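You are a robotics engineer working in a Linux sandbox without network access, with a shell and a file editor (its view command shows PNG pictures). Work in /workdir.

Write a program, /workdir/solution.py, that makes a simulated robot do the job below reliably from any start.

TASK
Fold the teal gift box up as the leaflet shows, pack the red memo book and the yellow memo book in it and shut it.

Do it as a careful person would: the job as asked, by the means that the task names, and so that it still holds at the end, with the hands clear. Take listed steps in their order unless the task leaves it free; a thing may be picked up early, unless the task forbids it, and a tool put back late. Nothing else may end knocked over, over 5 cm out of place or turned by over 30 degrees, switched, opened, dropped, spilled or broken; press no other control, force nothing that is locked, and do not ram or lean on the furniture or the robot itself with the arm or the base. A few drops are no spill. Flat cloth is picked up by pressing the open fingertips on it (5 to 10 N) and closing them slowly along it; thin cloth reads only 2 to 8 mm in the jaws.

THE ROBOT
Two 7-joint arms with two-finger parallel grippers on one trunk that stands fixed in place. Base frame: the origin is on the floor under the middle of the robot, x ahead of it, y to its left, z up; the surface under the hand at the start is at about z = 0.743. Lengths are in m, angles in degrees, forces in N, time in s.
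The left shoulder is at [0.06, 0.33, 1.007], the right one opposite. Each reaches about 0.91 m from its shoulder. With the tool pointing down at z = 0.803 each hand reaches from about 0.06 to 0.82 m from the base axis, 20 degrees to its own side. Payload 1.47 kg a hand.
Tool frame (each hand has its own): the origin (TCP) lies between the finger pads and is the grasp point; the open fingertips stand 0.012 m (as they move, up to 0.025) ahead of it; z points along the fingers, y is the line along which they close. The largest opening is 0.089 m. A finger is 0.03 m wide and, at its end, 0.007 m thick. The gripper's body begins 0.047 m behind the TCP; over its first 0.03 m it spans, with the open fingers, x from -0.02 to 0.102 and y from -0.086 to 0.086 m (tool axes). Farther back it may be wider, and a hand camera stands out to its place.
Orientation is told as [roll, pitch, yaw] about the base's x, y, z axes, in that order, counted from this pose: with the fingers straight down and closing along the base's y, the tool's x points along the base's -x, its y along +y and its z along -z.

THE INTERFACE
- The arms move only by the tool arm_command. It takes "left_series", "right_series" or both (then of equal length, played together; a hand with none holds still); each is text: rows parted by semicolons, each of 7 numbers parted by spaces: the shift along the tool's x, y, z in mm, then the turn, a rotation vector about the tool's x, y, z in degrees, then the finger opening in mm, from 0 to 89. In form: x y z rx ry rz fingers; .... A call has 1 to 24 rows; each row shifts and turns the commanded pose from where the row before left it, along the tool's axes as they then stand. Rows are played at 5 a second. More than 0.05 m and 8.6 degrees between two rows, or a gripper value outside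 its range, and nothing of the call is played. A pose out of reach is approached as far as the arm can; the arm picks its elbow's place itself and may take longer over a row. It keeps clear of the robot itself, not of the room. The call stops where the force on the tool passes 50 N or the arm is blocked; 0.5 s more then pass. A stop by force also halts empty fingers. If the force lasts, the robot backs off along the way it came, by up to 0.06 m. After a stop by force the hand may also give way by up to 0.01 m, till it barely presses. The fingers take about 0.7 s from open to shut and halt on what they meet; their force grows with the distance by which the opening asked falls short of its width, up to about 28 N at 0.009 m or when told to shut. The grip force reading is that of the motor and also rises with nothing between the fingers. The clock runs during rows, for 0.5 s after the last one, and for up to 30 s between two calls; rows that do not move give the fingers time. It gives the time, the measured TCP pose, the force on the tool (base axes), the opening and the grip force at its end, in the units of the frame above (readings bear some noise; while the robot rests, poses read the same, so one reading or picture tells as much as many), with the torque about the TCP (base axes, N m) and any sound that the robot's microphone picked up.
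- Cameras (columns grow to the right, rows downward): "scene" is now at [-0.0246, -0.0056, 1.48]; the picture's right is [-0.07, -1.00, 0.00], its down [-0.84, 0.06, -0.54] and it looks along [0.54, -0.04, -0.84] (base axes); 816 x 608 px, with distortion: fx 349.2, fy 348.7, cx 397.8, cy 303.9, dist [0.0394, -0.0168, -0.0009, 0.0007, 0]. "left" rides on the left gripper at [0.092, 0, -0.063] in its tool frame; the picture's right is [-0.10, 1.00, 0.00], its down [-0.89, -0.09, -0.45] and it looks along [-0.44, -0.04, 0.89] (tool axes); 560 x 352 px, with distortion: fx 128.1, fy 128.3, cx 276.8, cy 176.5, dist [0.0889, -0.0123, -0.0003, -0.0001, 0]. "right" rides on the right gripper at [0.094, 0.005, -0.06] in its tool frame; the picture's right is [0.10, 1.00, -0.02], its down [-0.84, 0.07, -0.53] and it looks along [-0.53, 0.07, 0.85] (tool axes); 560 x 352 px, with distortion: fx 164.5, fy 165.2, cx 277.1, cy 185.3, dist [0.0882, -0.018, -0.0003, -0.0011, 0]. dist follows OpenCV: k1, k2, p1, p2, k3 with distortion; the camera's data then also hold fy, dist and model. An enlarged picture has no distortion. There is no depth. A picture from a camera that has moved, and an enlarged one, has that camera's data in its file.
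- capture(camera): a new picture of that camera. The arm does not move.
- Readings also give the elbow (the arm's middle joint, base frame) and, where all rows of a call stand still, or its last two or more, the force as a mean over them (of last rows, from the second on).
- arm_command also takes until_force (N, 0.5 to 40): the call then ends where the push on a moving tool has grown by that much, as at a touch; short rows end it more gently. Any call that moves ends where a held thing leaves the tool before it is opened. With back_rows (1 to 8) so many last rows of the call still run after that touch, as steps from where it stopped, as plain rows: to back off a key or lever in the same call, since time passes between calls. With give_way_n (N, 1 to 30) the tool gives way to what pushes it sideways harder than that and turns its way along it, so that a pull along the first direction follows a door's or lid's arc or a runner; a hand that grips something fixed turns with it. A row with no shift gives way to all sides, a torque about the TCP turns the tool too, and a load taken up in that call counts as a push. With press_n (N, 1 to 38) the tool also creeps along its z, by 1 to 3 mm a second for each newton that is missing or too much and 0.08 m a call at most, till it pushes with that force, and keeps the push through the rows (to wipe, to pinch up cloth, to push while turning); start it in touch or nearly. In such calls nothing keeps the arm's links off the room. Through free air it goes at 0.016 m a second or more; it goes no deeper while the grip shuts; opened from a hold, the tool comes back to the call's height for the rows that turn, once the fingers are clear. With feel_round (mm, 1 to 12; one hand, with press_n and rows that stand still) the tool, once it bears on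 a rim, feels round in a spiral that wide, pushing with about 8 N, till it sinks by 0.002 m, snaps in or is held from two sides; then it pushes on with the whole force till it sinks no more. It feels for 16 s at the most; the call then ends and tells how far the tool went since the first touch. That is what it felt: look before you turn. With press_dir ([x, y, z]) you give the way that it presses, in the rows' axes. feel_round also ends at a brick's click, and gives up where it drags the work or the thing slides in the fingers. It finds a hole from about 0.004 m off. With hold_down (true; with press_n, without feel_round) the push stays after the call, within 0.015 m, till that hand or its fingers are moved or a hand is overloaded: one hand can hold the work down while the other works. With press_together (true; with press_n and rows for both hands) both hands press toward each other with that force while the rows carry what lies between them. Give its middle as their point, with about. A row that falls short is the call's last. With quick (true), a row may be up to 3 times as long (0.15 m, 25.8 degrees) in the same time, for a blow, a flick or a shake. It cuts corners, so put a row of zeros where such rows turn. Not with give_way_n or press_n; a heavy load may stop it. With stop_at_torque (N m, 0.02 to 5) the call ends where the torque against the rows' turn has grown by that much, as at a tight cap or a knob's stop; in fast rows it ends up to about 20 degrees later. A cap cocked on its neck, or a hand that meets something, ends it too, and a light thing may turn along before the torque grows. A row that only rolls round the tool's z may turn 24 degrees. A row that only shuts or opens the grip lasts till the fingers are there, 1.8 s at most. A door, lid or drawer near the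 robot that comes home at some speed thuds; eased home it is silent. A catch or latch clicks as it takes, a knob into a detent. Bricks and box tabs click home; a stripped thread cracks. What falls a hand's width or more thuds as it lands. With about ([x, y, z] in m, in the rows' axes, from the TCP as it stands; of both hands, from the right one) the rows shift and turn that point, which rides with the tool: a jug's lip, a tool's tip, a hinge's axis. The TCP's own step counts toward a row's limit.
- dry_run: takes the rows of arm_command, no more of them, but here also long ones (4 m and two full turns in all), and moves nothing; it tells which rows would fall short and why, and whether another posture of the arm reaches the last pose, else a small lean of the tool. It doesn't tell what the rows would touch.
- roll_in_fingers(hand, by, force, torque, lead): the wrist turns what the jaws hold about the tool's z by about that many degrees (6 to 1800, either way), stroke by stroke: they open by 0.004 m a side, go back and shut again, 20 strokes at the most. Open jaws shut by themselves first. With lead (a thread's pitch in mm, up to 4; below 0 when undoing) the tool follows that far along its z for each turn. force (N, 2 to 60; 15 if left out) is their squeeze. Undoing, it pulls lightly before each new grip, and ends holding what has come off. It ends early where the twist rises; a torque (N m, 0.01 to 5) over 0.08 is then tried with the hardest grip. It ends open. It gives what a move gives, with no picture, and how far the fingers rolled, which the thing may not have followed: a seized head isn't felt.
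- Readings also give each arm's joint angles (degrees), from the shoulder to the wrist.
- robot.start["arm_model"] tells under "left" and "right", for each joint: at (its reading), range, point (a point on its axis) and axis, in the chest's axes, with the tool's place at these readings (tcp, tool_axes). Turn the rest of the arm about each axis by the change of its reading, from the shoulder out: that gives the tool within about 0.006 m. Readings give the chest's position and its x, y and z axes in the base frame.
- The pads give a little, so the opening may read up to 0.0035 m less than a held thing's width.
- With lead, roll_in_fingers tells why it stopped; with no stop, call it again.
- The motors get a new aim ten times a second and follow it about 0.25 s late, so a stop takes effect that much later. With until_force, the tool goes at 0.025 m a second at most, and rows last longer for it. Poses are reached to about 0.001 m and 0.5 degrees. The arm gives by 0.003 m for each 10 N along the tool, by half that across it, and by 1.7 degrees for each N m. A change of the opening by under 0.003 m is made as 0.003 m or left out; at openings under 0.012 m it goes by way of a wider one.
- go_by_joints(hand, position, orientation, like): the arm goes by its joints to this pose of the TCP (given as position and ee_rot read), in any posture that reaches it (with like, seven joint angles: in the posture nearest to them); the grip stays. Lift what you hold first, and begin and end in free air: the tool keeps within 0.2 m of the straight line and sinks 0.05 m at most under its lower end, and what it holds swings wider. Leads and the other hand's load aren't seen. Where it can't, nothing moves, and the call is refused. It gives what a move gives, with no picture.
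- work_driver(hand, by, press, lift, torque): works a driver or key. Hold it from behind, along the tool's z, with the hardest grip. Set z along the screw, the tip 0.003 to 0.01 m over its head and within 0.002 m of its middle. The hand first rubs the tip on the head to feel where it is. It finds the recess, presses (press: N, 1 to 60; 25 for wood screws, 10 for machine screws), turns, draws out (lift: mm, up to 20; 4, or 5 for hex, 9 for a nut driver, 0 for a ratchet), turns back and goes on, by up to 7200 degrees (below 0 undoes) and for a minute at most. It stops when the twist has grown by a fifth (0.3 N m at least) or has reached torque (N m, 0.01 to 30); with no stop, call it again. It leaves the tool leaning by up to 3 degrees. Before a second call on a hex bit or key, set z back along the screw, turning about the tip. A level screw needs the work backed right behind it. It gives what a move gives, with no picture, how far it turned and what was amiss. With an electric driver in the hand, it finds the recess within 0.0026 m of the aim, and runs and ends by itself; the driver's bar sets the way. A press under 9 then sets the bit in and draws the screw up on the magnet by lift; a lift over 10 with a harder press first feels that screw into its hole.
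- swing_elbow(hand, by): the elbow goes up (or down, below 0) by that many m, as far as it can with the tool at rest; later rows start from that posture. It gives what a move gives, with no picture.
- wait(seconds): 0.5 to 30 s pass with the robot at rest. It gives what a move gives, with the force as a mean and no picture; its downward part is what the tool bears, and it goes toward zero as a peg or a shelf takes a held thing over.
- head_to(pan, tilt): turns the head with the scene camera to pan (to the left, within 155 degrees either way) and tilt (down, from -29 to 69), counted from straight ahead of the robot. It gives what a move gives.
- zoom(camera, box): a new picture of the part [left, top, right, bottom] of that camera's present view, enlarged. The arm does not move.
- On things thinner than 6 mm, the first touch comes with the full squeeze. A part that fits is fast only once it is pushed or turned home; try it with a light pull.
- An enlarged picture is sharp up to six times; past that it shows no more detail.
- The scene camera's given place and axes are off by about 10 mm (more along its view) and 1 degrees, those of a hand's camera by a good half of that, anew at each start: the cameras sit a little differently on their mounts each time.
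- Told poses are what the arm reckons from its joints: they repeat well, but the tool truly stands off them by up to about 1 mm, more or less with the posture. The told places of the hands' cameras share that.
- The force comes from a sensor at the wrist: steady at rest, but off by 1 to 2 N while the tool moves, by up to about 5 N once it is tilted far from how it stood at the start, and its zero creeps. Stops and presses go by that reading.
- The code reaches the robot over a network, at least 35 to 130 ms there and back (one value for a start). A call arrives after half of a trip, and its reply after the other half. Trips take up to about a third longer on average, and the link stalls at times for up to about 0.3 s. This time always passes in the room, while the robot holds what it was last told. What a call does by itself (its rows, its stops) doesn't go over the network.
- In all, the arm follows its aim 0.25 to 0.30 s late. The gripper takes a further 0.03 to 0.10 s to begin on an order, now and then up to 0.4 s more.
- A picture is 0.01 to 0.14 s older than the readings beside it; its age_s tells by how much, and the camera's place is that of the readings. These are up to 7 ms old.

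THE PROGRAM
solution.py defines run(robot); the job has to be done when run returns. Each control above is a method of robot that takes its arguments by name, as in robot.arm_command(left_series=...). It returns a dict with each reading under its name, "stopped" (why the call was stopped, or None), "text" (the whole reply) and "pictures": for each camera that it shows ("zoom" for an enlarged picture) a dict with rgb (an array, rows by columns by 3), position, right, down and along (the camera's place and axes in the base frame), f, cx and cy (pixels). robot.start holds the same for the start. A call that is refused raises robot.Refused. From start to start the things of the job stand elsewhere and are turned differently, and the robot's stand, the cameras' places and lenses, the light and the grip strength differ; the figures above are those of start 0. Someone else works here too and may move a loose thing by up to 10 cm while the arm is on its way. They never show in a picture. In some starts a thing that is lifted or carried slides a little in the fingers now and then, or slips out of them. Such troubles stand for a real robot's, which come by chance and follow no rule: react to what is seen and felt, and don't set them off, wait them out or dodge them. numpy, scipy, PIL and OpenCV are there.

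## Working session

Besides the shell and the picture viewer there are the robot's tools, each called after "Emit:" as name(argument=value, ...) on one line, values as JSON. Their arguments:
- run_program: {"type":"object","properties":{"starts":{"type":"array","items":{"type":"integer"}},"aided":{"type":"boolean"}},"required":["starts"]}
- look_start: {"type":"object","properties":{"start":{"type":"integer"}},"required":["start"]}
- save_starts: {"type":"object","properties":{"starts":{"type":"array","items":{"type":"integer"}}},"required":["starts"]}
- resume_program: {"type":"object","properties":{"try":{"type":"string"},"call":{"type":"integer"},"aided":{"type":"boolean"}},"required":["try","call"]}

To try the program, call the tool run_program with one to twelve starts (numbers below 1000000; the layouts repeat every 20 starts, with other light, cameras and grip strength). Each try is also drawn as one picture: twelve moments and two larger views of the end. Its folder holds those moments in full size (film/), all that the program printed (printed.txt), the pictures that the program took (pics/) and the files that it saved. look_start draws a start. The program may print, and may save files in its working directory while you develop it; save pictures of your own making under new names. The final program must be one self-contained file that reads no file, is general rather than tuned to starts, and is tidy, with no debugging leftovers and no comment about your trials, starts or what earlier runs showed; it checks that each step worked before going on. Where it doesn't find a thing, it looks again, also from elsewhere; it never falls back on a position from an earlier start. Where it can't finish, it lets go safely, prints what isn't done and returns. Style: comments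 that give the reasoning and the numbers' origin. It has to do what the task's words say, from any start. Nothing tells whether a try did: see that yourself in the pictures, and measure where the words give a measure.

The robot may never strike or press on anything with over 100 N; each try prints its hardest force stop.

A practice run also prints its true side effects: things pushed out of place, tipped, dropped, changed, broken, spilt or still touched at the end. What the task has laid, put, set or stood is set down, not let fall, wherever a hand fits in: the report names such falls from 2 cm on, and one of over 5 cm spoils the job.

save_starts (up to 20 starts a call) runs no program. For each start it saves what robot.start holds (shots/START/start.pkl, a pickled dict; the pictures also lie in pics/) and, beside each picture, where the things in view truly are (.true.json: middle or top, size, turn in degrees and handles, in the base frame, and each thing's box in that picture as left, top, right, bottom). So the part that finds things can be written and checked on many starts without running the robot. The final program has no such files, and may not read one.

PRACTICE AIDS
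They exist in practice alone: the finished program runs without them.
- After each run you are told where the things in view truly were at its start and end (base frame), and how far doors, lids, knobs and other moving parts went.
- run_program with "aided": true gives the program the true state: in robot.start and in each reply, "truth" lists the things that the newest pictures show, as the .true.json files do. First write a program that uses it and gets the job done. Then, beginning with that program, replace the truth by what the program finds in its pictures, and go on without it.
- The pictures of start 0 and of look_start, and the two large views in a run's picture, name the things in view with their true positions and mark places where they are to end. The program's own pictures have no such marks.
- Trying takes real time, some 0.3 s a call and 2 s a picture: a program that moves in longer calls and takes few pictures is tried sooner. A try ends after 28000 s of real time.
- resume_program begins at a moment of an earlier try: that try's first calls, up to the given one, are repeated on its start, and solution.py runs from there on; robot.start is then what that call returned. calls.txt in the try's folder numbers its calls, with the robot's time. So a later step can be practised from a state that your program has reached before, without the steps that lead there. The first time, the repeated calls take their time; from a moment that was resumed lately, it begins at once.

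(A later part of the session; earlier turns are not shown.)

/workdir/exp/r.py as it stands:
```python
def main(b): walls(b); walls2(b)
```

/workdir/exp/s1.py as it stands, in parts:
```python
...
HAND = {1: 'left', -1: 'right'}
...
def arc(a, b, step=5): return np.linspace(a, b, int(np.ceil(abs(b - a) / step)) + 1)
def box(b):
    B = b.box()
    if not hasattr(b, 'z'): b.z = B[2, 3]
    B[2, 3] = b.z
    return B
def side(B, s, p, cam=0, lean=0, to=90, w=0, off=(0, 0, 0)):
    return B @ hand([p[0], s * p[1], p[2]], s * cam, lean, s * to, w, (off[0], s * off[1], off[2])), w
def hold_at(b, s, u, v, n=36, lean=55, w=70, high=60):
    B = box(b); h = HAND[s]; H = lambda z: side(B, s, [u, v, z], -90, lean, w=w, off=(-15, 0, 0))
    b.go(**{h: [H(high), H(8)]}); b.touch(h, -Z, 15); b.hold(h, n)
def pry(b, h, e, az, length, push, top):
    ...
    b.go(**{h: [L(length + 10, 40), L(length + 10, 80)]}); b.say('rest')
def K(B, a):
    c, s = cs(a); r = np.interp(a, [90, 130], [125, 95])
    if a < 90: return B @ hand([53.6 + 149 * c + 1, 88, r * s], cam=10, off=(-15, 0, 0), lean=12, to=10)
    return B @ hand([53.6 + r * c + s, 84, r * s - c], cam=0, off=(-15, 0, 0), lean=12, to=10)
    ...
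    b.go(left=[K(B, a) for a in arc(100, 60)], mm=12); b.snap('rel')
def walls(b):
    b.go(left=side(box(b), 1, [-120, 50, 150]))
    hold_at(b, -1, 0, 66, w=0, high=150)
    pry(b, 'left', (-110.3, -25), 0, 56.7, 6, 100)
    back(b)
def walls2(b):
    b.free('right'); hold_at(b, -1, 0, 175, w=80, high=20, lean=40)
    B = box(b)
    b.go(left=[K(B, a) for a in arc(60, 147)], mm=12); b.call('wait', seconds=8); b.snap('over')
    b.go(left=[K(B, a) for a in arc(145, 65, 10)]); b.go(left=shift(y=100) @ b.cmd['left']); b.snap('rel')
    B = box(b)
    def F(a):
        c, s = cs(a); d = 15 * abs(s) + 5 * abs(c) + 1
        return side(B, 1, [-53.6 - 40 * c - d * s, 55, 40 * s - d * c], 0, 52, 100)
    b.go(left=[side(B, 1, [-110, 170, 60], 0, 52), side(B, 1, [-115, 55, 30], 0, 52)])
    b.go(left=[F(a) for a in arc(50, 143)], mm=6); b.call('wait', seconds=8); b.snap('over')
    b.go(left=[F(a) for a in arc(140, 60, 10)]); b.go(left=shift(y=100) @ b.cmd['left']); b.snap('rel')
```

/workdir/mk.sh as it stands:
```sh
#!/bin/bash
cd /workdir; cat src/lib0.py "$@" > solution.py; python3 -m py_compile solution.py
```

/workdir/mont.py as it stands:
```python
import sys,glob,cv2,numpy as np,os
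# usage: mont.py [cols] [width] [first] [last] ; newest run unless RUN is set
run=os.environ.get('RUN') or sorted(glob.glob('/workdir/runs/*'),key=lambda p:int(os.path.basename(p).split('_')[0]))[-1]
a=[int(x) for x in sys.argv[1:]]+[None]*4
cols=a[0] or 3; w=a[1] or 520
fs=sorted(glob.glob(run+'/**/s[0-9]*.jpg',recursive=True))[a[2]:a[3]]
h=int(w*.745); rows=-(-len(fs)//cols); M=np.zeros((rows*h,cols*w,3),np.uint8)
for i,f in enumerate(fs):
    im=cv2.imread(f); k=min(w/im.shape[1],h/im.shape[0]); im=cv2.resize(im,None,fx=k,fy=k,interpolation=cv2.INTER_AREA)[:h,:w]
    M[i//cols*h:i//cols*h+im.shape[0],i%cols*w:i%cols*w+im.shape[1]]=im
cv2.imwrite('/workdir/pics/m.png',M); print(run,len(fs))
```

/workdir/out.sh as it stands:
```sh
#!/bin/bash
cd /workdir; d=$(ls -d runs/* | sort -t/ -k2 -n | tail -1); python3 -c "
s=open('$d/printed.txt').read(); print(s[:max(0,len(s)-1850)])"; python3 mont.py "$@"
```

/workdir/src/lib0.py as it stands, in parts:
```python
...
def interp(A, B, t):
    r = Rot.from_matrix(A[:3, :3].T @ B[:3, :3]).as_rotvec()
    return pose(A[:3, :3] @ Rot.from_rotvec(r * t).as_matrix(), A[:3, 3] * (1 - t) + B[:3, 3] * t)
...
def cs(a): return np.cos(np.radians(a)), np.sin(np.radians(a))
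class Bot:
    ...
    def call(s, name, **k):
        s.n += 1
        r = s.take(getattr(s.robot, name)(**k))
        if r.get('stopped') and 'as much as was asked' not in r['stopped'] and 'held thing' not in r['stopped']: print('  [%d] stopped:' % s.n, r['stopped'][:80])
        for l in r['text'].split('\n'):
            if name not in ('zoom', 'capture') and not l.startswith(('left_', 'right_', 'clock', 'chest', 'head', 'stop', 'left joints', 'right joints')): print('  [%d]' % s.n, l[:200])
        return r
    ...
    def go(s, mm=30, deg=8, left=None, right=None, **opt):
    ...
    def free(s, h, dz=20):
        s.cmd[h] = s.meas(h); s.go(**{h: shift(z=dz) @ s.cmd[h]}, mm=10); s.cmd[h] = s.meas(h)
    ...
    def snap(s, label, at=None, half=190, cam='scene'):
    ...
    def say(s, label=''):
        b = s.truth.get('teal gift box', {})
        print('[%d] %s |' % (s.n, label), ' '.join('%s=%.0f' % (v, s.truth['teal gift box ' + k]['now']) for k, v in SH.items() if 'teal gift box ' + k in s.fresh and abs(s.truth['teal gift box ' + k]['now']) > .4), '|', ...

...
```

Emit:
run_program(starts=[12], aided=true)

```text
start 12: the program ran to its end; ended at 117 s after 43 calls; force stops 0; side effects: gift box right inner is still touched; picture: runs/027_start12/film.png
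truly, at the start (base frame, m): teal gift box middle [0.437, 0.099, 0.736], turned -86.0 degrees; red memo book middle [0.435, -0.299, 0.753], turned -137.0 degrees; teal gift box inside top [0.441, 0.099, 0.737], turned -86.0 degrees; yellow memo book middle [0.467, -0.211, 0.753], turned -166.0 degrees; stock board middle [0.452, -0.254, 0.74], turned -19.0 degrees; teal gift box left outer wall middle [0.428, 0.208, 0.736], turned to -0.0 degrees (shut 90.0, open 0.0); teal gift box left wall top middle [0.426, 0.239, 0.736], turned to 0.0 degrees (shut 90.0, open 0.0); teal gift box left back ear middle [0.509, 0.206, 0.736], turned to 0.0 degrees (shut 90.0, open 0.0); teal gift box left front ear middle [0.349, 0.194, 0.736], turned to -0.0 degrees (shut 90.0, open 0.0); teal gift box back wall middle [0.518, 0.105, 0.736], turned to -0.0 degrees (shut 90.0, open 0.0); teal gift box front wall middle [0.355, 0.093, 0.736], turned to 0.0 degrees (shut 90.0, open 0.0); teal gift box left inner wall middle [0.424, 0.269, 0.736], turned to 0.0 degrees (shut 90.0, open 0.0); teal gift box left lid wing middle [0.594, 0.204, 0.736], turned to 0.0 degrees (shut 90.0, open 0.0); teal gift box right outer wall middle [0.445, -0.01, 0.736], turned to -0.0 degrees (shut 90.0, open 0.0); teal gift box lid middle [0.599, 0.111, 0.736], turned to -0.0 degrees (shut 90.0, open 0.0); teal gift box right back ear middle [0.524, 0.003, 0.736], turned to 0.0 degrees (shut 90.0, open 0.0)
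truly, at the end (base frame, m): teal gift box middle [0.437, 0.098, 0.736], turned -85.0 degrees; red memo book middle [0.435, -0.299, 0.753], turned -137.0 degrees; teal gift box inside top [0.441, 0.099, 0.737], turned -85.0 degrees; yellow memo book middle [0.467, -0.211, 0.753], turned -166.0 degrees; teal gift box right inner wall middle [0.451, -0.072, 0.736], turned to 0.5 degrees (shut 90.0, open 0.0); teal gift box right wall top middle [0.449, -0.042, 0.736], turned to -0.5 degrees (shut 90.0, open 0.0); teal gift box right outer wall middle [0.446, -0.011, 0.736], turned to -0.0 degrees (shut 90.0, open 0.0); teal gift box left front ear middle [0.371, 0.195, 0.763], turned to -1.2 degrees (shut 90.0, open 0.0); teal gift box right front ear middle [0.387, -0.008, 0.763], turned to -4.1 degrees (shut 90.0, open 0.0); teal gift box left inner wall middle [0.422, 0.268, 0.736], turned to 0.0 degrees (shut 90.0, open 0.0); teal gift box left wall top middle [0.425, 0.238, 0.736], turned to 0.0 degrees (shut 90.0, open 0.0); teal gift box right back ear middle [0.523, 0.003, 0.747], turned to 0.0 degrees (shut 90.0, open 0.0); teal gift box left outer wall middle [0.427, 0.207, 0.736], turned to 0.0 degrees (shut 90.0, open 0.0); teal gift box right lid wing middle [0.535, 0.013, 0.812], turned to 0.0 degrees (shut 90.0, open 0.0); teal gift box front wall middle [0.38, 0.093, 0.764], turned to 82.8 degrees (shut 90.0, open 0.0); teal gift box left back ear middle [0.506, 0.206, 0.747], turned to 0.0 degrees (shut 90.0, open 0.0)
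truly, parts that move: teal gift box left outer wall turns from 90 (shut) to 0 (open) degrees: -0 at the start, -0 to 0.1 on the way, 0 at the end; teal gift box left wall top turns from 90 (shut) to 0 (open) degrees: 0 at the start, 0 to 0 on the way, 0 at the end; teal gift box left back ear turns from 90 (shut) to 0 (open) degrees: 0 at the start, 0 to 0 on the way, 0 at the end; teal gift box left front ear turns from 90 (shut) to 0 (open) degrees: -0 at the start, -3.1 to -0 on the way, -1.2 at the end; teal gift box back wall turns from 90 (shut) to 0 (open) degrees: -0 at the start, -0 to 51.3 on the way, 24.8 at the end; teal gift box front wall turns from 90 (shut) to 0 (open) degrees: 0 at the start, 0 to 140.5 on the way, 82.8 at the end; teal gift box left inner wall turns from 90 (shut) to 0 (open) degrees: 0 at the start, 0 to 0 on the way, 0 at the end; teal gift box left lid wing turns from 90 (shut) to 0 (open) degrees: 0 at the start, 0 to 7.8 on the way, 1.5 at the end
[7] first |  | [0.44, 0.101, 0.736] -86.0 0 FL [-8.3 -1.3  5.8] FR [-3.1 -7.3 34.7]
[8] 24 | F=19 | [0.441, 0.101, 0.736] -87.0 0 FL [-4.4  1.  -1.1] FR [-2.2 -5.9 34.2]
  [9] left off by 15.0 mm 1.5 deg [ 1.1  7.8 23.8]
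[9] top | F=102 RFE=-18 | [0.441, 0.101, 0.736] -87.0 0 FL [ 1.1  7.8 23.8] FR [-2.8 -6.3 36.1]
[10] rest | F=47 RFE=-4 | [0.441, 0.101, 0.736] -87.0 0 FL [ 0.  -0.2  0.1] FR [-3.1 -6.4 36.1]
edge 0.6325999999999955
[16] first | F=47 RFE=-4 LW=1 | [0.441, 0.101, 0.736] -87.0 0 FL [4.4 1.1 0.9] FR [-2.7 -5.7 36.1]
[17] back 8 | F=47 B=4 RFE=-4 LID=5 LW=4 | [0.441, 0.101, 0.736] -87.0 0 FL [4.7 1.9 0.3] FR [-2.7 -5.8 35.9]
[18] back 16 | F=47 B=8 RFE=-4 LID=9 LW=6 | [0.441, 0.101, 0.736] -87.0 0 FL [4.8 1.7 0.5] FR [-2.7 -5.5 36. ]
[19] back 30 | F=47 B=13 RFE=-4 LID=22 LW=7 | [0.441, 0.101, 0.736] -87.0 0 FL [3.5 1.7 1.2] FR [-2.8 -5.6 36.1]
[20] back 50 | F=47 B=19 RFE=-4 LID=42 LW=8 | [0.441, 0.101, 0.736] -87.0 0 FL [ 1.2 -0.4 -0.3] FR [-2.5 -5.4 36. ]
[21] back 90 | F=47 B=49 RFE=-4 LID=66 LW=6 | [0.441, 0.102, 0.736] -87.0 0 FL [ 1.2 -0.5  0. ] FR [-2.4 -5.2 35.6]
[23] 103 | F=47 B=51 RFE=-4 LID=81 LW=3 | [0.441, 0.102, 0.736] -87.0 0 FL [0.8 0.  0.1] FR [-2.4 -5.2 35.6]
[25] rel | F=47 B=27 RFE=-4 LID=46 LW=2 | [0.441, 0.102, 0.736] -87.0 0 FL [ 0.2 -0.5  0.1] FR [-2.4 -4.8 35.6]
  [26] right off by 19.3 mm 1.8 deg [ 0.2 -0.2  0.1]
[33] over | RT=-0 RI=1 RFE=-4 LW=2 | [0.435, 0.098, 0.736] -85.0 0 FL [ 0.4 -0.4  1.1] FR [-5.4 -4.  36. ]
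[36] rel | F=47 B=25 RT=-0 RI=1 RFE=-4 LW=2 | [0.435, 0.098, 0.736] -85.0 0 FL [ 0.1 -0.6  0.1] FR [-5.5 -4.6 36. ]
[40] over | F=140 RT=-0 RI=0 LFE=-3 RFE=-4 LW=2 | [0.437, 0.098, 0.736] -85.0 0 FL [-0.8  2.9  1.8] FR [-5.  -3.5 35.6]
[43] rel | F=83 RT=-0 RI=0 LFE=-1 RFE=-4 | [0.437, 0.098, 0.736] -85.0 0 FL [0.2 2.4 0.7] FR [-4.9 -3.6 35.6]
```

```bash
cd /workdir && ./out.sh 3 480
```

```text
/workdir/runs/027_start12 6
```

View /workdir/pics/m.png

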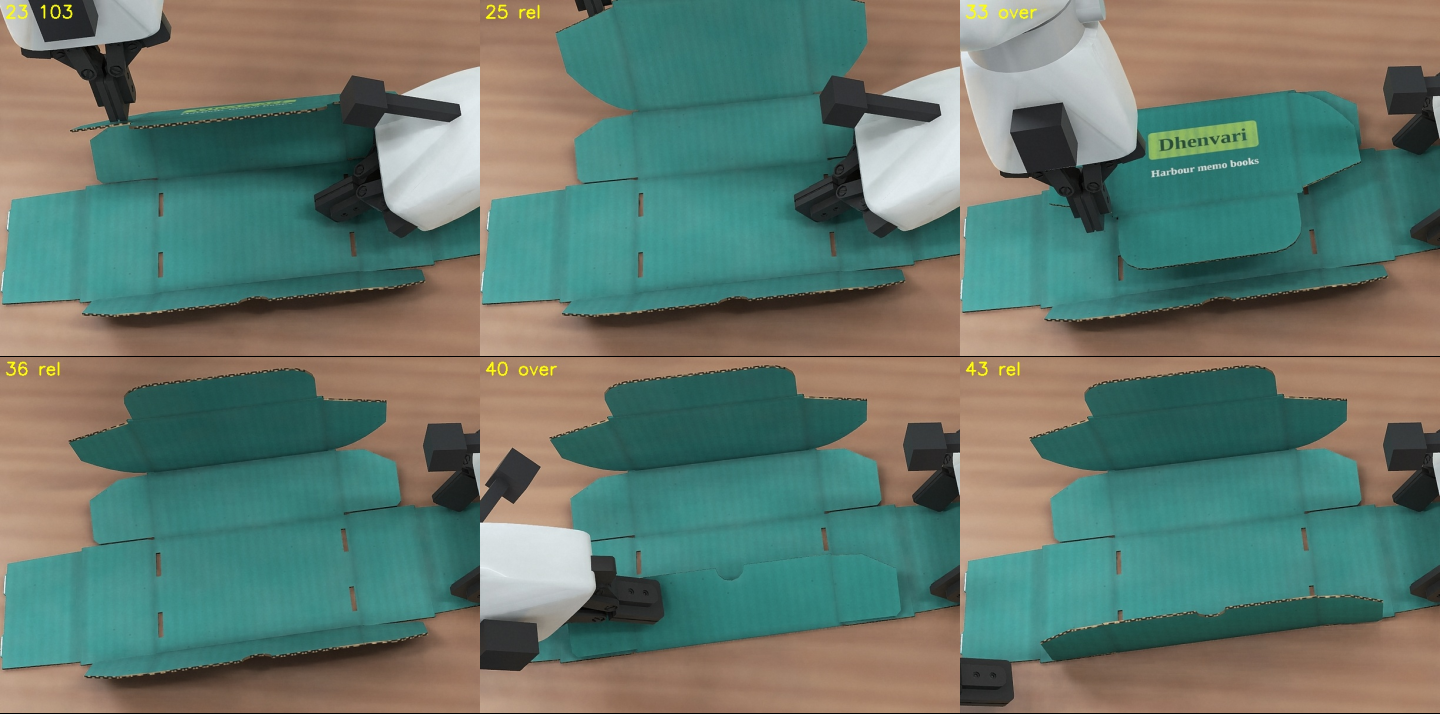

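```bash
cd /workdir
python3 - <<'EOF'
s=open('exp/s1.py').read()
i=s.index('def K(B, a)')
s=s[:i]+'''def walls(b):
    b.go(left=side(box(b), 1, [-120, 50, 150]))
    hold_at(b, -1, 5, 66, w=0, high=150)
    pry(b, 'left', (-110.3, -25), 0, 56.7, 6, 72)
    B = box(b); G = lambda u, z, w=0: side(B, 1, [u, 30, z], -90, w=w)
    b.go(left=[G(-80, 70, 70), G(-80, 20, 70)])
    b.go(left=[G(-45 - w / 2, 20, w) for w in arc(70, 17)] + [G(-53.6, 20)] * 4); b.snap('pinch')
    b.free('right'); hold_at(b, -1, 150, 50, w=0, high=20, n=25, lean=45)
    def A(a):
        c, s = cs(a); r = 107.2 - np.interp(a, [0, 8, 30, 90], [0, 3, 2, 0])
        return G(53.6 - r * c, 20 + r * s)
    for a0, a1 in ((0, 15), (15, 40), (40, 100)):
        b.go(left=[A(a) for a in arc(a0, a1, 4)]); b.snap('flip')
    b.call('wait', seconds=5)
    b.go(left=[A(a) for a in arc(100, 55)]); b.free('right'); b.go(right=side(B, -1, [60, 230, 120], -90, 40)); b.snap('free')
    def A(a):
        c, s = cs(a); return G(53.6 - 107.2 * c, 20 + 107.2 * s)
    b.go(left=[A(a) for a in arc(55, 0, 4)]); b.snap('down')
    hold_at(b, -1, 0, 175, w=80, high=50, lean=40)
    b.go(left=[G(-53.6, 20, 20)] * 2 + [G(-75, 25, 50), G(-75, 80, 50)]); b.snap('open')
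def crease(b, e):
    B = box(b)
    def F(a):
        c, s = cs(a); d = 15 * abs(s) + 5 * abs(c) + 1
        return side(B, 1, [e * (53.6 + 40 * c + d * s), 55, 40 * s - d * c], 0, 52, 90 - (20 if e > 0 else -10))
    out = lambda u, z: side(B, 1, [u, 150, z], 0, 52)
    b.go(left=[out(-40, 80), out(e * 110, 40), side(B, 1, [e * 115, 120, 20], 0, 52), F(40)])
    b.go(left=[F(a) for a in arc(40, 90)], mm=6); b.snap('90')
    b.go(left=[F(a) for a in arc(90, 143)], mm=6); b.call('wait', seconds=8); b.snap('over')
    b.go(left=[F(a) for a in arc(140, 70, 10)] + [out(e * 90, 35)]); b.snap('rel')
def walls2(b):
    crease(b, 1); crease(b, -1)
'''
open('exp/s1.py','w').write(s)
EOF
./mk.sh exp/s1.py exp/r.py
```

```text
(no output)
```

Emit:
run_program(starts=[12], aided=true)

```text
start 12: the program ran to its end; ended at 120 s after 51 calls; force stops 0; side effects: gift box right inner is still touched; picture: runs/028_start12/film.png
truly, at the start (base frame, m): teal gift box middle [0.437, 0.099, 0.736], turned -86.0 degrees; red memo book middle [0.435, -0.299, 0.753], turned -137.0 degrees; teal gift box inside top [0.441, 0.099, 0.737], turned -86.0 degrees; yellow memo book middle [0.467, -0.211, 0.753], turned -166.0 degrees; stock board middle [0.452, -0.254, 0.74], turned -19.0 degrees; teal gift box left outer wall middle [0.428, 0.208, 0.736], turned to -0.0 degrees (shut 90.0, open 0.0); teal gift box left wall top middle [0.426, 0.239, 0.736], turned to 0.0 degrees (shut 90.0, open 0.0); teal gift box left back ear middle [0.509, 0.206, 0.736], turned to 0.0 degrees (shut 90.0, open 0.0); teal gift box left front ear middle [0.349, 0.194, 0.736], turned to -0.0 degrees (shut 90.0, open 0.0); teal gift box back wall middle [0.518,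 0.105, 0.736], turned to -0.0 degrees (shut 90.0, open 0.0); teal gift box front wall middle [0.355, 0.093, 0.736], turned to 0.0 degrees (shut 90.0, open 0.0); teal gift box left inner wall middle [0.424, 0.269, 0.736], turned to 0.0 degrees (shut 90.0, open 0.0); teal gift box left lid wing middle [0.594, 0.204, 0.736], turned to 0.0 degrees (shut 90.0, open 0.0); teal gift box right outer wall middle [0.445, -0.01, 0.736], turned to -0.0 degrees (shut 90.0, open 0.0); teal gift box lid middle [0.599, 0.111, 0.736], turned to -0.0 degrees (shut 90.0, open 0.0); teal gift box right back ear middle [0.524, 0.003, 0.736], turned to 0.0 degrees (shut 90.0, open 0.0)
truly, at the end (base frame, m): teal gift box middle [0.444, 0.102, 0.736], turned -87.0 degrees; red memo book middle [0.435, -0.299, 0.753], turned -137.0 degrees; teal gift box inside top [0.448, 0.103, 0.737], turned -87.0 degrees; yellow memo book middle [0.467, -0.211, 0.753], turned -166.0 degrees; teal gift box right inner wall middle [0.453, -0.068, 0.736], turned to 0.5 degrees (shut 90.0, open 0.0); teal gift box right wall top middle [0.451, -0.038, 0.736], turned to -0.4 degrees (shut 90.0, open 0.0); teal gift box right outer wall middle [0.449, -0.007, 0.736], turned to -0.0 degrees (shut 90.0, open 0.0); teal gift box left front ear middle [0.381, 0.201, 0.763], turned to 0.0 degrees (shut 90.0, open 0.0); teal gift box right front ear middle [0.391, -0.002, 0.763], turned to -0.0 degrees (shut 90.0, open 0.0); teal gift box right back ear middle [0.511, 0.004, 0.762], turned to -1.4 degrees (shut 90.0, open 0.0); teal gift box left inner wall middle [0.436, 0.273, 0.736], turned to 0.0 degrees (shut 90.0, open 0.0); teal gift box left wall top middle [0.437, 0.243, 0.736], turned to 0.0 degrees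 (shut 90.0, open 0.0); teal gift box left outer wall middle [0.439, 0.212, 0.736], turned to 0.0 degrees (shut 90.0, open 0.0); teal gift box right lid wing middle [0.533, 0.013, 0.843], turned to 0.4 degrees (shut 90.0, open 0.0); teal gift box left back ear middle [0.5, 0.207, 0.762], turned to 0.3 degrees (shut 90.0, open 0.0); teal gift box front wall middle [0.386, 0.1, 0.764], turned to 80.7 degrees (shut 90.0, open 0.0)
truly, parts that move: teal gift box left outer wall turns from 90 (shut) to 0 (open) degrees: -0 at the start, -0.4 to 0.7 on the way, 0 at the end; teal gift box left wall top turns from 90 (shut) to 0 (open) degrees: 0 at the start, 0 to 0 on the way, 0 at the end; teal gift box left back ear turns from 90 (shut) to 0 (open) degrees: 0 at the start, 0 to 1.3 on the way, 0.3 at the end; teal gift box left front ear turns from 90 (shut) to 0 (open) degrees: -0 at the start, -0 to 1.7 on the way, 0 at the end; teal gift box back wall turns from 90 (shut) to 0 (open) degrees: -0 at the start, -0 to 133.2 on the way, 73.7 at the end; teal gift box front wall turns from 90 (shut) to 0 (open) degrees: 0 at the start, -8.8 to 136.7 on the way, 80.7 at the end; teal gift box left inner wall turns from 90 (shut) to 0 (open) degrees: 0 at the start, 0 to 0 on the way, 0 at the end; teal gift box left lid wing turns from 90 (shut) to 0 (open) degrees: 0 at the start, -74.6 to 0.1 on the way, -35.6 at the end
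[7] first |  | [0.44, 0.101, 0.736] -87.0 0 FL [-10.2  -1.3   6.5] FR [-2.8 -6.8 33.8]
[8] 24 | F=19 | [0.442, 0.101, 0.736] -87.0 0 FL [-4.6  1.3 -1.2] FR [-2.8 -6.3 35.6]
[9] top | F=70 | [0.442, 0.101, 0.736] -87.0 0 FL [-1.9  0.1  0.2] FR [-2.3 -5.8 35.2]
[10] rest | F=32 | [0.442, 0.101, 0.736] -87.0 0 FL [-0.3 -0.3  0. ] FR [-2.5 -6.  35.4]
[13] pinch | F=90 | [0.442, 0.102, 0.736] -87.0 0 FL [-3.3  0.6  2.1] FR [-1.5 -5.7 35.2]
  [14] right off by 19.3 mm 1.7 deg [0.3 0.2 0.5]
[19] flip | F=79 B=6 LID=5 | [0.445, 0.102, 0.752] -87.0 11 FL [-3.2  0.8  0. ] FR [-7.8 -7.3 25.6]
[21] flip | F=53 B=35 LID=3 | [0.455, 0.103, 0.771] -87.0 38 FL [-4.6  1.6  1.7] FR [-5.9 -5.6 24.7]
[23] flip | F=-9 B=98 LID=1 | [0.506, 0.106, 0.79] -87.0 99 FL [-1.3  2.4  1.1] FR [-6.1 -5.7 24.8]
  [26] right off by 17.1 mm 0.7 deg [ 0.  -0.2  0. ]
[28] free | F=35 B=54 LO=0 RO=1 | [0.467, 0.103, 0.78] -87.0 54 FL [-0.7  0.3  1. ] FR [ 0.  -0.1 -0.3]
[30] down | F=90 B=46 LO=1 RO=1 | [0.443, 0.101, 0.736] -87.0 0 FL [-0.4 -0.1  1.3] FR [ 0.1 -0.1  0.1]
[35] open | F=50 B=46 RT=-0 RI=0 | [0.444, 0.102, 0.736] -87.0 0 FL [ 0.1 -0.2 -0.1] FR [-4.4 -4.2 36.7]
[38] 90 | B=73 RO=2 RT=3 RI=3 LBE=1 RBE=-1 LID=-6 LW=-71 | [0.442, 0.101, 0.753] -87.0 8 FL [5.2 1.1 0.3] FR [-5.3 -4.5 37.4]
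[41] over | B=133 RT=-0 RI=0 RBE=-1 LW=-47 | [0.44, 0.102, 0.736] -86.0 0 FL [1.6 1.2 1.6] FR [-6.  -4.4 37.3]
[43] rel | B=74 RT=-0 RI=0 RBE=-1 LW=-36 | [0.44, 0.102, 0.736] -86.0 0 FL [1.  2.1 1. ] FR [-6.4 -5.  37.8]
[46] 90 | F=87 RO=1 RT=1 RI=2 LFE=1 RBE=-1 | [0.441, 0.102, 0.745] -86.0 4 FL [-1.8  1.3  0.7] FR [-5.7 -5.2 34.9]
[49] over | F=137 B=74 RI=0 RBE=-1 | [0.444, 0.102, 0.736] -87.0 0 FL [-0.8  2.5  1.4] FR [-4.3 -3.8 35.5]
[51] rel | F=81 RI=0 RBE=-1 | [0.444, 0.102, 0.736] -87.0 0 FL [0.3 2.  0.5] FR [-4.4 -3.1 37. ]
```

```bash
cd /workdir && ./out.sh 5 360
```

```text
/workdir/runs/028_start12 13
```

View /workdir/pics/m.png

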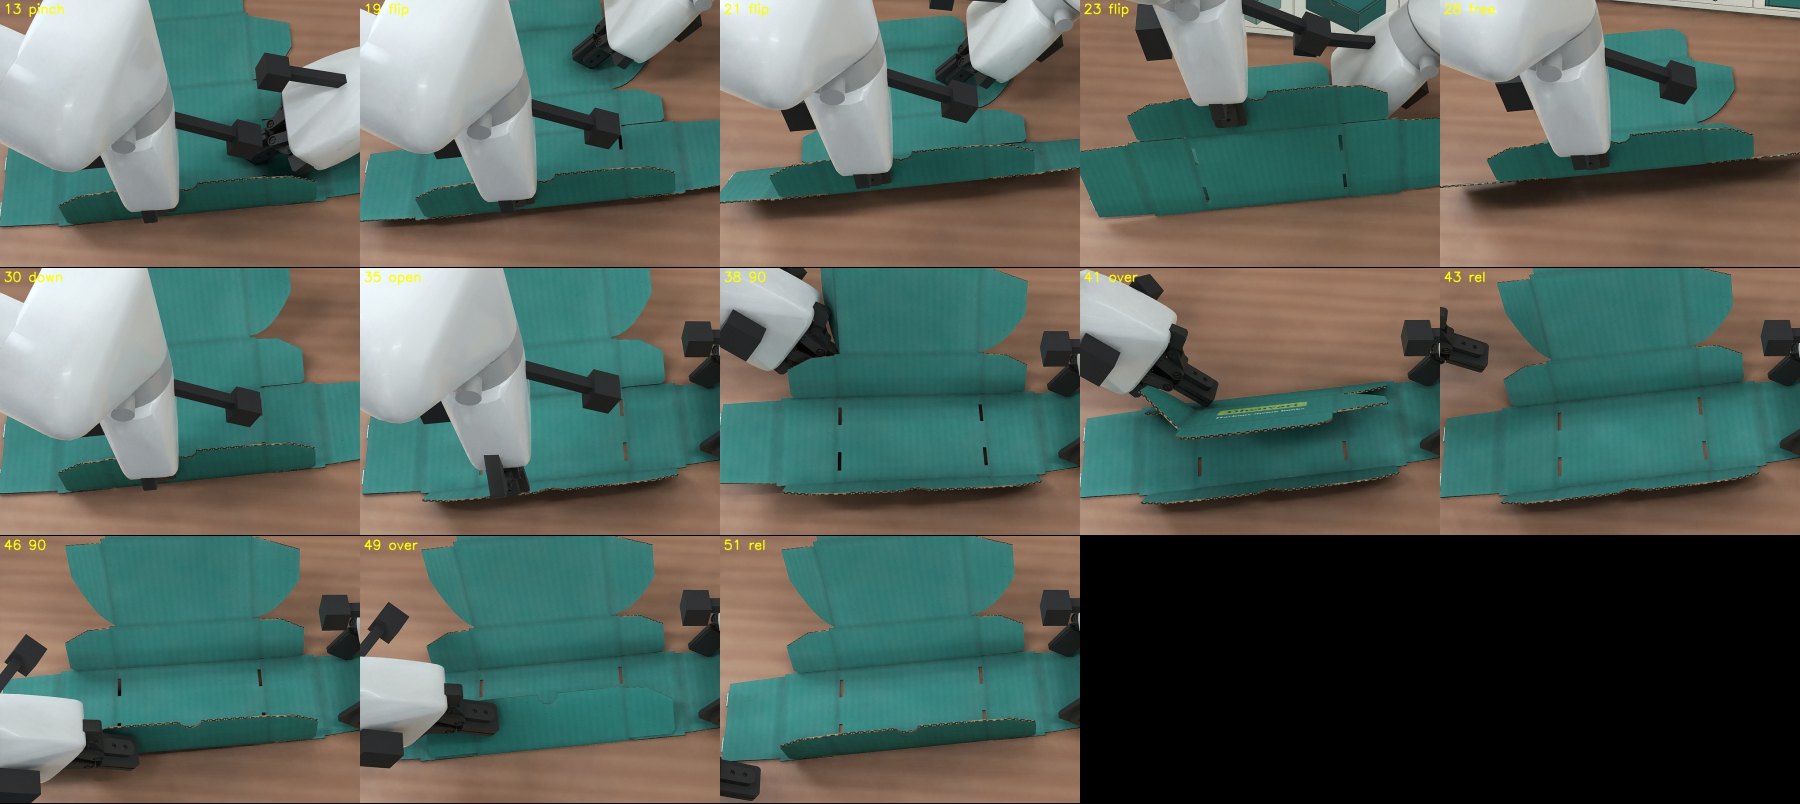

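```bash
cd /workdir
python3 - <<'EOF'
s=open('exp/s1.py').read()
i=s.index('def walls(b)')
s=s[:i]+'''def walls(b):
    b.go(left=side(box(b), 1, [-120, 50, 150]))
    hold_at(b, -1, 5, 66, w=0, high=150)
    pry(b, 'left', (-110.3, -25), 0, 56.7, 6, 72)
    B = box(b); G = lambda u, z, w=0: side(B, 1, [u, 30, z], -90, w=w)
    b.go(left=[G(-80, 70, 70), G(-80, 20, 70)])
    b.go(left=[G(-47 - w / 2, 20, w) for w in arc(70, 13)] + [G(-53.6, 20)] * 4); b.say('pinch')
    b.free('right'); hold_at(b, -1, 200, 55, w=0, high=20, n=34, lean=45)
    def A(a, pre=1):
        c, s = cs(a); r = 107.2 - pre * np.interp(a, [0, 8, 30, 90], [0, 3, 2, 0]); lean = np.interp(a, [80, 140], [0, 20])
        return side(B, 1, [53.6 - r * c, 30, r * s], -90, lean, 0, off=(0, 0, 20))
    for a0, a1 in ((0, 40), (40, 147)):
        b.go(left=[A(a) for a in arc(a0, a1, 4)]); b.say('flip')
    b.call('wait', seconds=8); b.snap('over')
    b.go(left=[A(a, 0) for a in arc(147, 88)]); b.free('right'); b.go(right=[side(B, -1, [200, 230, 100], -90, 40), side(B, -1, [160, 260, 120], -90, 40)]); b.say('free')
    b.go(left=[A(a, 0) for a in arc(88, 0, 4)]); b.snap('down')
    b.go(right=side(B, -1, [0, 260, 120], -90, 40))
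    hold_at(b, -1, 0, 175, w=80, high=50, lean=40)
    b.go(left=[G(-53.6, 20, 20)] * 2 + [G(-75, 25, 50), G(-75, 80, 50)]); b.say('open')
def crease(b):
    B = box(b); e = -1
    def F(a):
        c, s = cs(a); d = 15 * abs(s) + 3 * abs(c)
        return side(B, 1, [e * (53.6 + 42 * c + d * s), 40, 42 * s - d * c], 0, 52, 100)
    b.go(left=[side(B, 1, [-120, 55, 80], 0, 52), side(B, 1, [-120, 55, 30], 0, 52), F(45)])
    b.go(left=[F(a) for a in arc(45, 148)], mm=6); b.call('wait', seconds=8); b.say('over')
    b.go(left=[F(a) for a in arc(140, 65, 10)]); b.snap('rel')
def ear(b, s, e):
    B = box(b); h = HAND[s]
    def E(a, r=33):
        c, n = cs(a); yaw = np.interp(a, [60, 150], [0, 20 if e > 0 else 0])
        return side(B, s, [e * (55 - r * n + 16 * np.clip(3 * c, -1, 1)), 78.3 + r * c + 3, 13], yaw, 52, 90 + yaw)
    out = lambda u, z=40: side(B, s, [u, 150, z], 0, 52)
    b.go(**{h: [out(e * 85), E(-15)]})
    b.go(**{h: [E(a) for a in arc(-15, 175, 8)]}, mm=7); b.call('wait', seconds=8); b.snap('ear')
    b.go(**{h: [E(a) for a in arc(170, 90, 20)] + [out(0, 20), out(0)]}); b.snap('rel')
def walls2(b):
    crease(b); b.go(left=side(box(b), 1, [-95, 150, 40], 0, 52)); ear(b, 1, -1); ear(b, 1, 1)
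    hold_at(b, 1, 0, 175, w=80, high=50, lean=40); b.free('right', 40)
    b.go(right=side(box(b), -1, [0, 160, 60], 0, 52))
    ear(b, -1, -1); ear(b, -1, 1)
'''
open('exp/s1.py','w').write(s)
EOF
./mk.sh exp/s1.py exp/r.py
```

```text
(no output)
```

Emit:
run_program(starts=[12], aided=true)

```text
start 12: the program ran to its end; ended at 199 s after 71 calls; force stops 0; side effects: gift box left inner is still touched; picture: runs/029_start12/film.png
truly, at the start (base frame, m): teal gift box middle [0.437, 0.099, 0.736], turned -86.0 degrees; red memo book middle [0.435, -0.299, 0.753], turned -137.0 degrees; teal gift box inside top [0.441, 0.099, 0.737], turned -86.0 degrees; yellow memo book middle [0.467, -0.211, 0.753], turned -166.0 degrees; stock board middle [0.452, -0.254, 0.74], turned -19.0 degrees; teal gift box left outer wall middle [0.428, 0.208, 0.736], turned to -0.0 degrees (shut 90.0, open 0.0); teal gift box left wall top middle [0.426, 0.239, 0.736], turned to 0.0 degrees (shut 90.0, open 0.0); teal gift box left back ear middle [0.509, 0.206, 0.736], turned to 0.0 degrees (shut 90.0, open 0.0); teal gift box left front ear middle [0.349, 0.194, 0.736], turned to -0.0 degrees (shut 90.0, open 0.0); teal gift box back wall middle [0.518, 0.105, 0.736], turned to -0.0 degrees (shut 90.0, open 0.0); teal gift box front wall middle [0.355, 0.093, 0.736], turned to 0.0 degrees (shut 90.0, open 0.0); teal gift box left inner wall middle [0.424, 0.269, 0.736], turned to 0.0 degrees (shut 90.0, open 0.0); teal gift box left lid wing middle [0.594, 0.204, 0.736], turned to 0.0 degrees (shut 90.0, open 0.0); teal gift box right outer wall middle [0.445, -0.01, 0.736], turned to -0.0 degrees (shut 90.0, open 0.0); teal gift box lid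 middle [0.599, 0.111, 0.736], turned to -0.0 degrees (shut 90.0, open 0.0); teal gift box right back ear middle [0.524, 0.003, 0.736], turned to 0.0 degrees (shut 90.0, open 0.0)
truly, at the end (base frame, m): teal gift box middle [0.446, 0.103, 0.736], turned -88.0 degrees; red memo book middle [0.435, -0.299, 0.753], turned -137.0 degrees; teal gift box inside top [0.45, 0.103, 0.737], turned -88.0 degrees; yellow memo book middle [0.467, -0.211, 0.753], turned -166.0 degrees; teal gift box left inner wall middle [0.439, 0.274, 0.736], turned to 0.4 degrees (shut 90.0, open 0.0); teal gift box left wall top middle [0.44, 0.243, 0.736], turned to -0.4 degrees (shut 90.0, open 0.0); teal gift box right inner wall middle [0.452, -0.067, 0.736], turned to 0.4 degrees (shut 90.0, open 0.0); teal gift box right wall top middle [0.451, -0.037, 0.736], turned to -0.5 degrees (shut 90.0, open 0.0); teal gift box left outer wall middle [0.441, 0.212, 0.736], turned to -0.0 degrees (shut 90.0, open 0.0); teal gift box right outer wall middle [0.45, -0.006, 0.736], turned to 0.0 degrees (shut 90.0, open 0.0); teal gift box right front ear middle [0.407, 0.028, 0.769], turned to 102.7 degrees (shut 90.0, open 0.0); teal gift box right back ear middle [0.492, 0.029, 0.77], turned to 96.6 degrees (shut 90.0, open 0.0); teal gift box left back ear middle [0.486, 0.181, 0.77], turned to 96.0 degrees (shut 90.0, open 0.0); teal gift box left front ear middle [0.401, 0.175, 0.769], turned to 101.0 degrees (shut 90.0, open 0.0); teal gift box right lid wing middle [0.547, 0.013, 0.838], turned to 0.6 degrees (shut 90.0, open 0.0); teal gift box left lid wing middle [0.54, 0.201, 0.837], turned to 0.1 degrees (shut 90.0, open 0.0)
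truly, parts that move: teal gift box left outer wall turns from 90 (shut) to 0 (open) degrees: -0 at the start, -2.1 to 0.8 on the way, -0 at the end; teal gift box left wall top turns from 90 (shut) to 0 (open) degrees: 0 at the start, -0.4 to 0 on the way, -0.4 at the end; teal gift box left back ear turns from 90 (shut) to 0 (open) degrees: 0 at the start, 0 to 162.5 on the way, 96 at the end; teal gift box left front ear turns from 90 (shut) to 0 (open) degrees: -0 at the start, -8.5 to 170.4 on the way, 101 at the end; teal gift box back wall turns from 90 (shut) to 0 (open) degrees: -0 at the start, -0 to 142.3 on the way, 66 at the end; teal gift box front wall turns from 90 (shut) to 0 (open) degrees: 0 at the start, -36.9 to 145.1 on the way, 69.9 at the end; teal gift box left inner wall turns from 90 (shut) to 0 (open) degrees: 0 at the start, 0 to 0.4 on the way, 0.4 at the end; teal gift box left lid wing turns from 90 (shut) to 0 (open) degrees: 0 at the start, 0 to 0.1 on the way, 0.1 at the end
[7] first |  | [0.44, 0.101, 0.736] -87.0 0 FL [-10.5  -1.5   6.7] FR [-2.9 -7.  34.1]
[8] 24 | F=18 | [0.441, 0.101, 0.736] -87.0 0 FL [-5.9  1.1 -0.8] FR [-2.7 -6.1 35.4]
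[9] top | F=70 | [0.442, 0.101, 0.736] -87.0 0 FL [-2.2 -0.3  0.4] FR [-1.9 -5.7 34.9]
[10] rest | F=32 | [0.442, 0.101, 0.736] -87.0 0 FL [-0.1 -0.2 -0.2] FR [-1.7 -5.8 35.4]
[12] pinch | F=90 | [0.442, 0.102, 0.736] -87.0 0 FL [-2.7 -1.6  0.5] FR [-1.3 -4.9 34.8]
  [13] right off by 19.1 mm 1.7 deg [0.7 0.2 1. ]
[17] flip | F=54 B=32 LID=4 RW=1 | [0.456, 0.104, 0.772] -87.0 36 FL [-4.7  2.3  1.5] FR [-11.1  -8.5  32.4]
[19] flip | F=-37 B=142 LO=-2 RO=-2 RFE=-14 RBE=-1 LID=4 RW=1 | [0.543, 0.109, 0.77] -87.0 146 FL [0.6 2.6 6.2] FR [-10.1  -7.5  33.2]
[21] over | F=-37 B=142 LO=-2 RO=-2 RFE=-14 RBE=-1 LID=4 RW=1 | [0.543, 0.109, 0.77] -87.0 146 FL [0.9 2.4 5.8] FR [-9.5 -7.  32.9]
  [23] right off by 19.4 mm 0.8 deg [1.1 0.7 5.7]
[24] free | F=5 B=87 LO=-1 RO=-1 RFE=-1 | [0.495, 0.105, 0.79] -87.0 87 FL [-0.2 -0.2  0.1] FR [ 0.2 -0.4 -0.1]
[26] down | F=90 B=69 LO=1 RO=1 RFE=-1 | [0.443, 0.102, 0.736] -87.0 0 FL [0.1 0.1 0.9] FR [ 0.  -0.1 -0.1]
[31] open | F=50 B=69 LO=0 RI=0 RFE=-1 RW=1 | [0.443, 0.102, 0.736] -87.0 0 FL [-0.2  0.1 -0.4] FR [-5.1 -4.3 37.8]
[34] over | F=145 B=69 RT=-0 RI=0 LFE=-8 RFE=-8 | [0.445, 0.103, 0.736] -88.0 0 FL [-1.3  2.3  2.9] FR [-3.7 -3.7 36.1]
[36] rel | F=86 RT=-0 RI=0 LFE=-1 RFE=-1 RW=1 | [0.445, 0.103, 0.736] -88.0 0 FL [0.6 2.3 0.6] FR [-3.8 -3.7 36.2]
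[42] ear | F=73 B=69 RT=-0 RI=0 LFE=170 RFE=-1 | [0.445, 0.103, 0.736] -88.0 0 FL [1.2 2.4 0.7] FR [-3.8 -3.5 36. ]
[44] rel | RT=-0 RI=0 LFE=101 RFE=-1 RW=1 | [0.445, 0.103, 0.736] -88.0 0 FL [0.5 2.  0.7] FR [-4.1 -3.6 36.1]
[49] ear | B=64 RT=-0 RI=0 LFE=101 RFE=-1 LBE=162 | [0.445, 0.103, 0.736] -88.0 0 FL [-0.3  2.9  0.7] FR [-4.  -3.4 35.9]
[51] rel | RT=-0 RI=0 LFE=101 RFE=-1 LBE=96 RW=1 | [0.445, 0.103, 0.736] -88.0 0 FL [0.1 2.2 0.8] FR [-4.1 -3.8 35.8]
[62] ear | F=70 B=64 RT=-0 LFE=101 RFE=172 LBE=96 | [0.445, 0.103, 0.736] -88.0 0 FL [-7.1 -0.9 36.1] FR [ 1.6 -0.8  0. ]
[64] rel | RT=-0 LFE=101 RFE=103 LBE=96 RW=1 | [0.445, 0.103, 0.736] -88.0 0 FL [-7.2 -0.5 36.7] FR [ 0.2 -0.2  0.4]
[69] ear | B=66 RT=-0 LFE=101 RFE=103 LBE=96 RBE=163 RW=1 | [0.445, 0.103, 0.736] -88.0 0 FL [-6.6 -0.3 35.8] FR [-0.4 -0.3  0.5]
[71] rel | RT=-0 LFE=101 RFE=103 LBE=96 RBE=97 RW=1 | [0.446, 0.103, 0.736] -88.0 0 FL [-6.6 -0.2 35.8] FR [ 0.  -0.1  0.1]
```

```bash
cd /workdir && ./out.sh 4 420
```

```text
[7] first |  | [0.44, 0.101, 0.736] -87.0 0 FL [-10.5  -1.5   6.7] FR [-2.9 -7.  34.1]
[8] 24 | F=18 | [0.441, 0.101, 0.736] -87.0 0 FL [-5.9  1.1 -0.8] FR [-2.7 -6.1 35.4]
[9] top | F=70 | [0.442, 0.101, 0.736] -87.0 0 FL [-2.2 -0.3  0.4] FR [-1.9 -5.7 34.9]
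[10] rest | F=32 | [0.442, 0.101, 0.736] -87.0 0 FL [-0.1 -0.2 -0.2] FR [-1.7 -5.8 35.4]
[12] pinch | F=90 | [0.442, 0.102, 0.736] -87.0 0 FL [-2.7 -1.6  0.5] FR [-1.3 -4.9 34.8]
  [13] right off by 19.1 mm 1.7 deg [0.7 0.2 1. ]
[17] flip | F=54 B=32 LID=4 RW=1 | [0.456, 0.104, 0.772] -87.0 36 FL [-4.7  2.3  1.5] FR [-11.1  -8.5  32.4
/workdir/runs/029_start12 11
```

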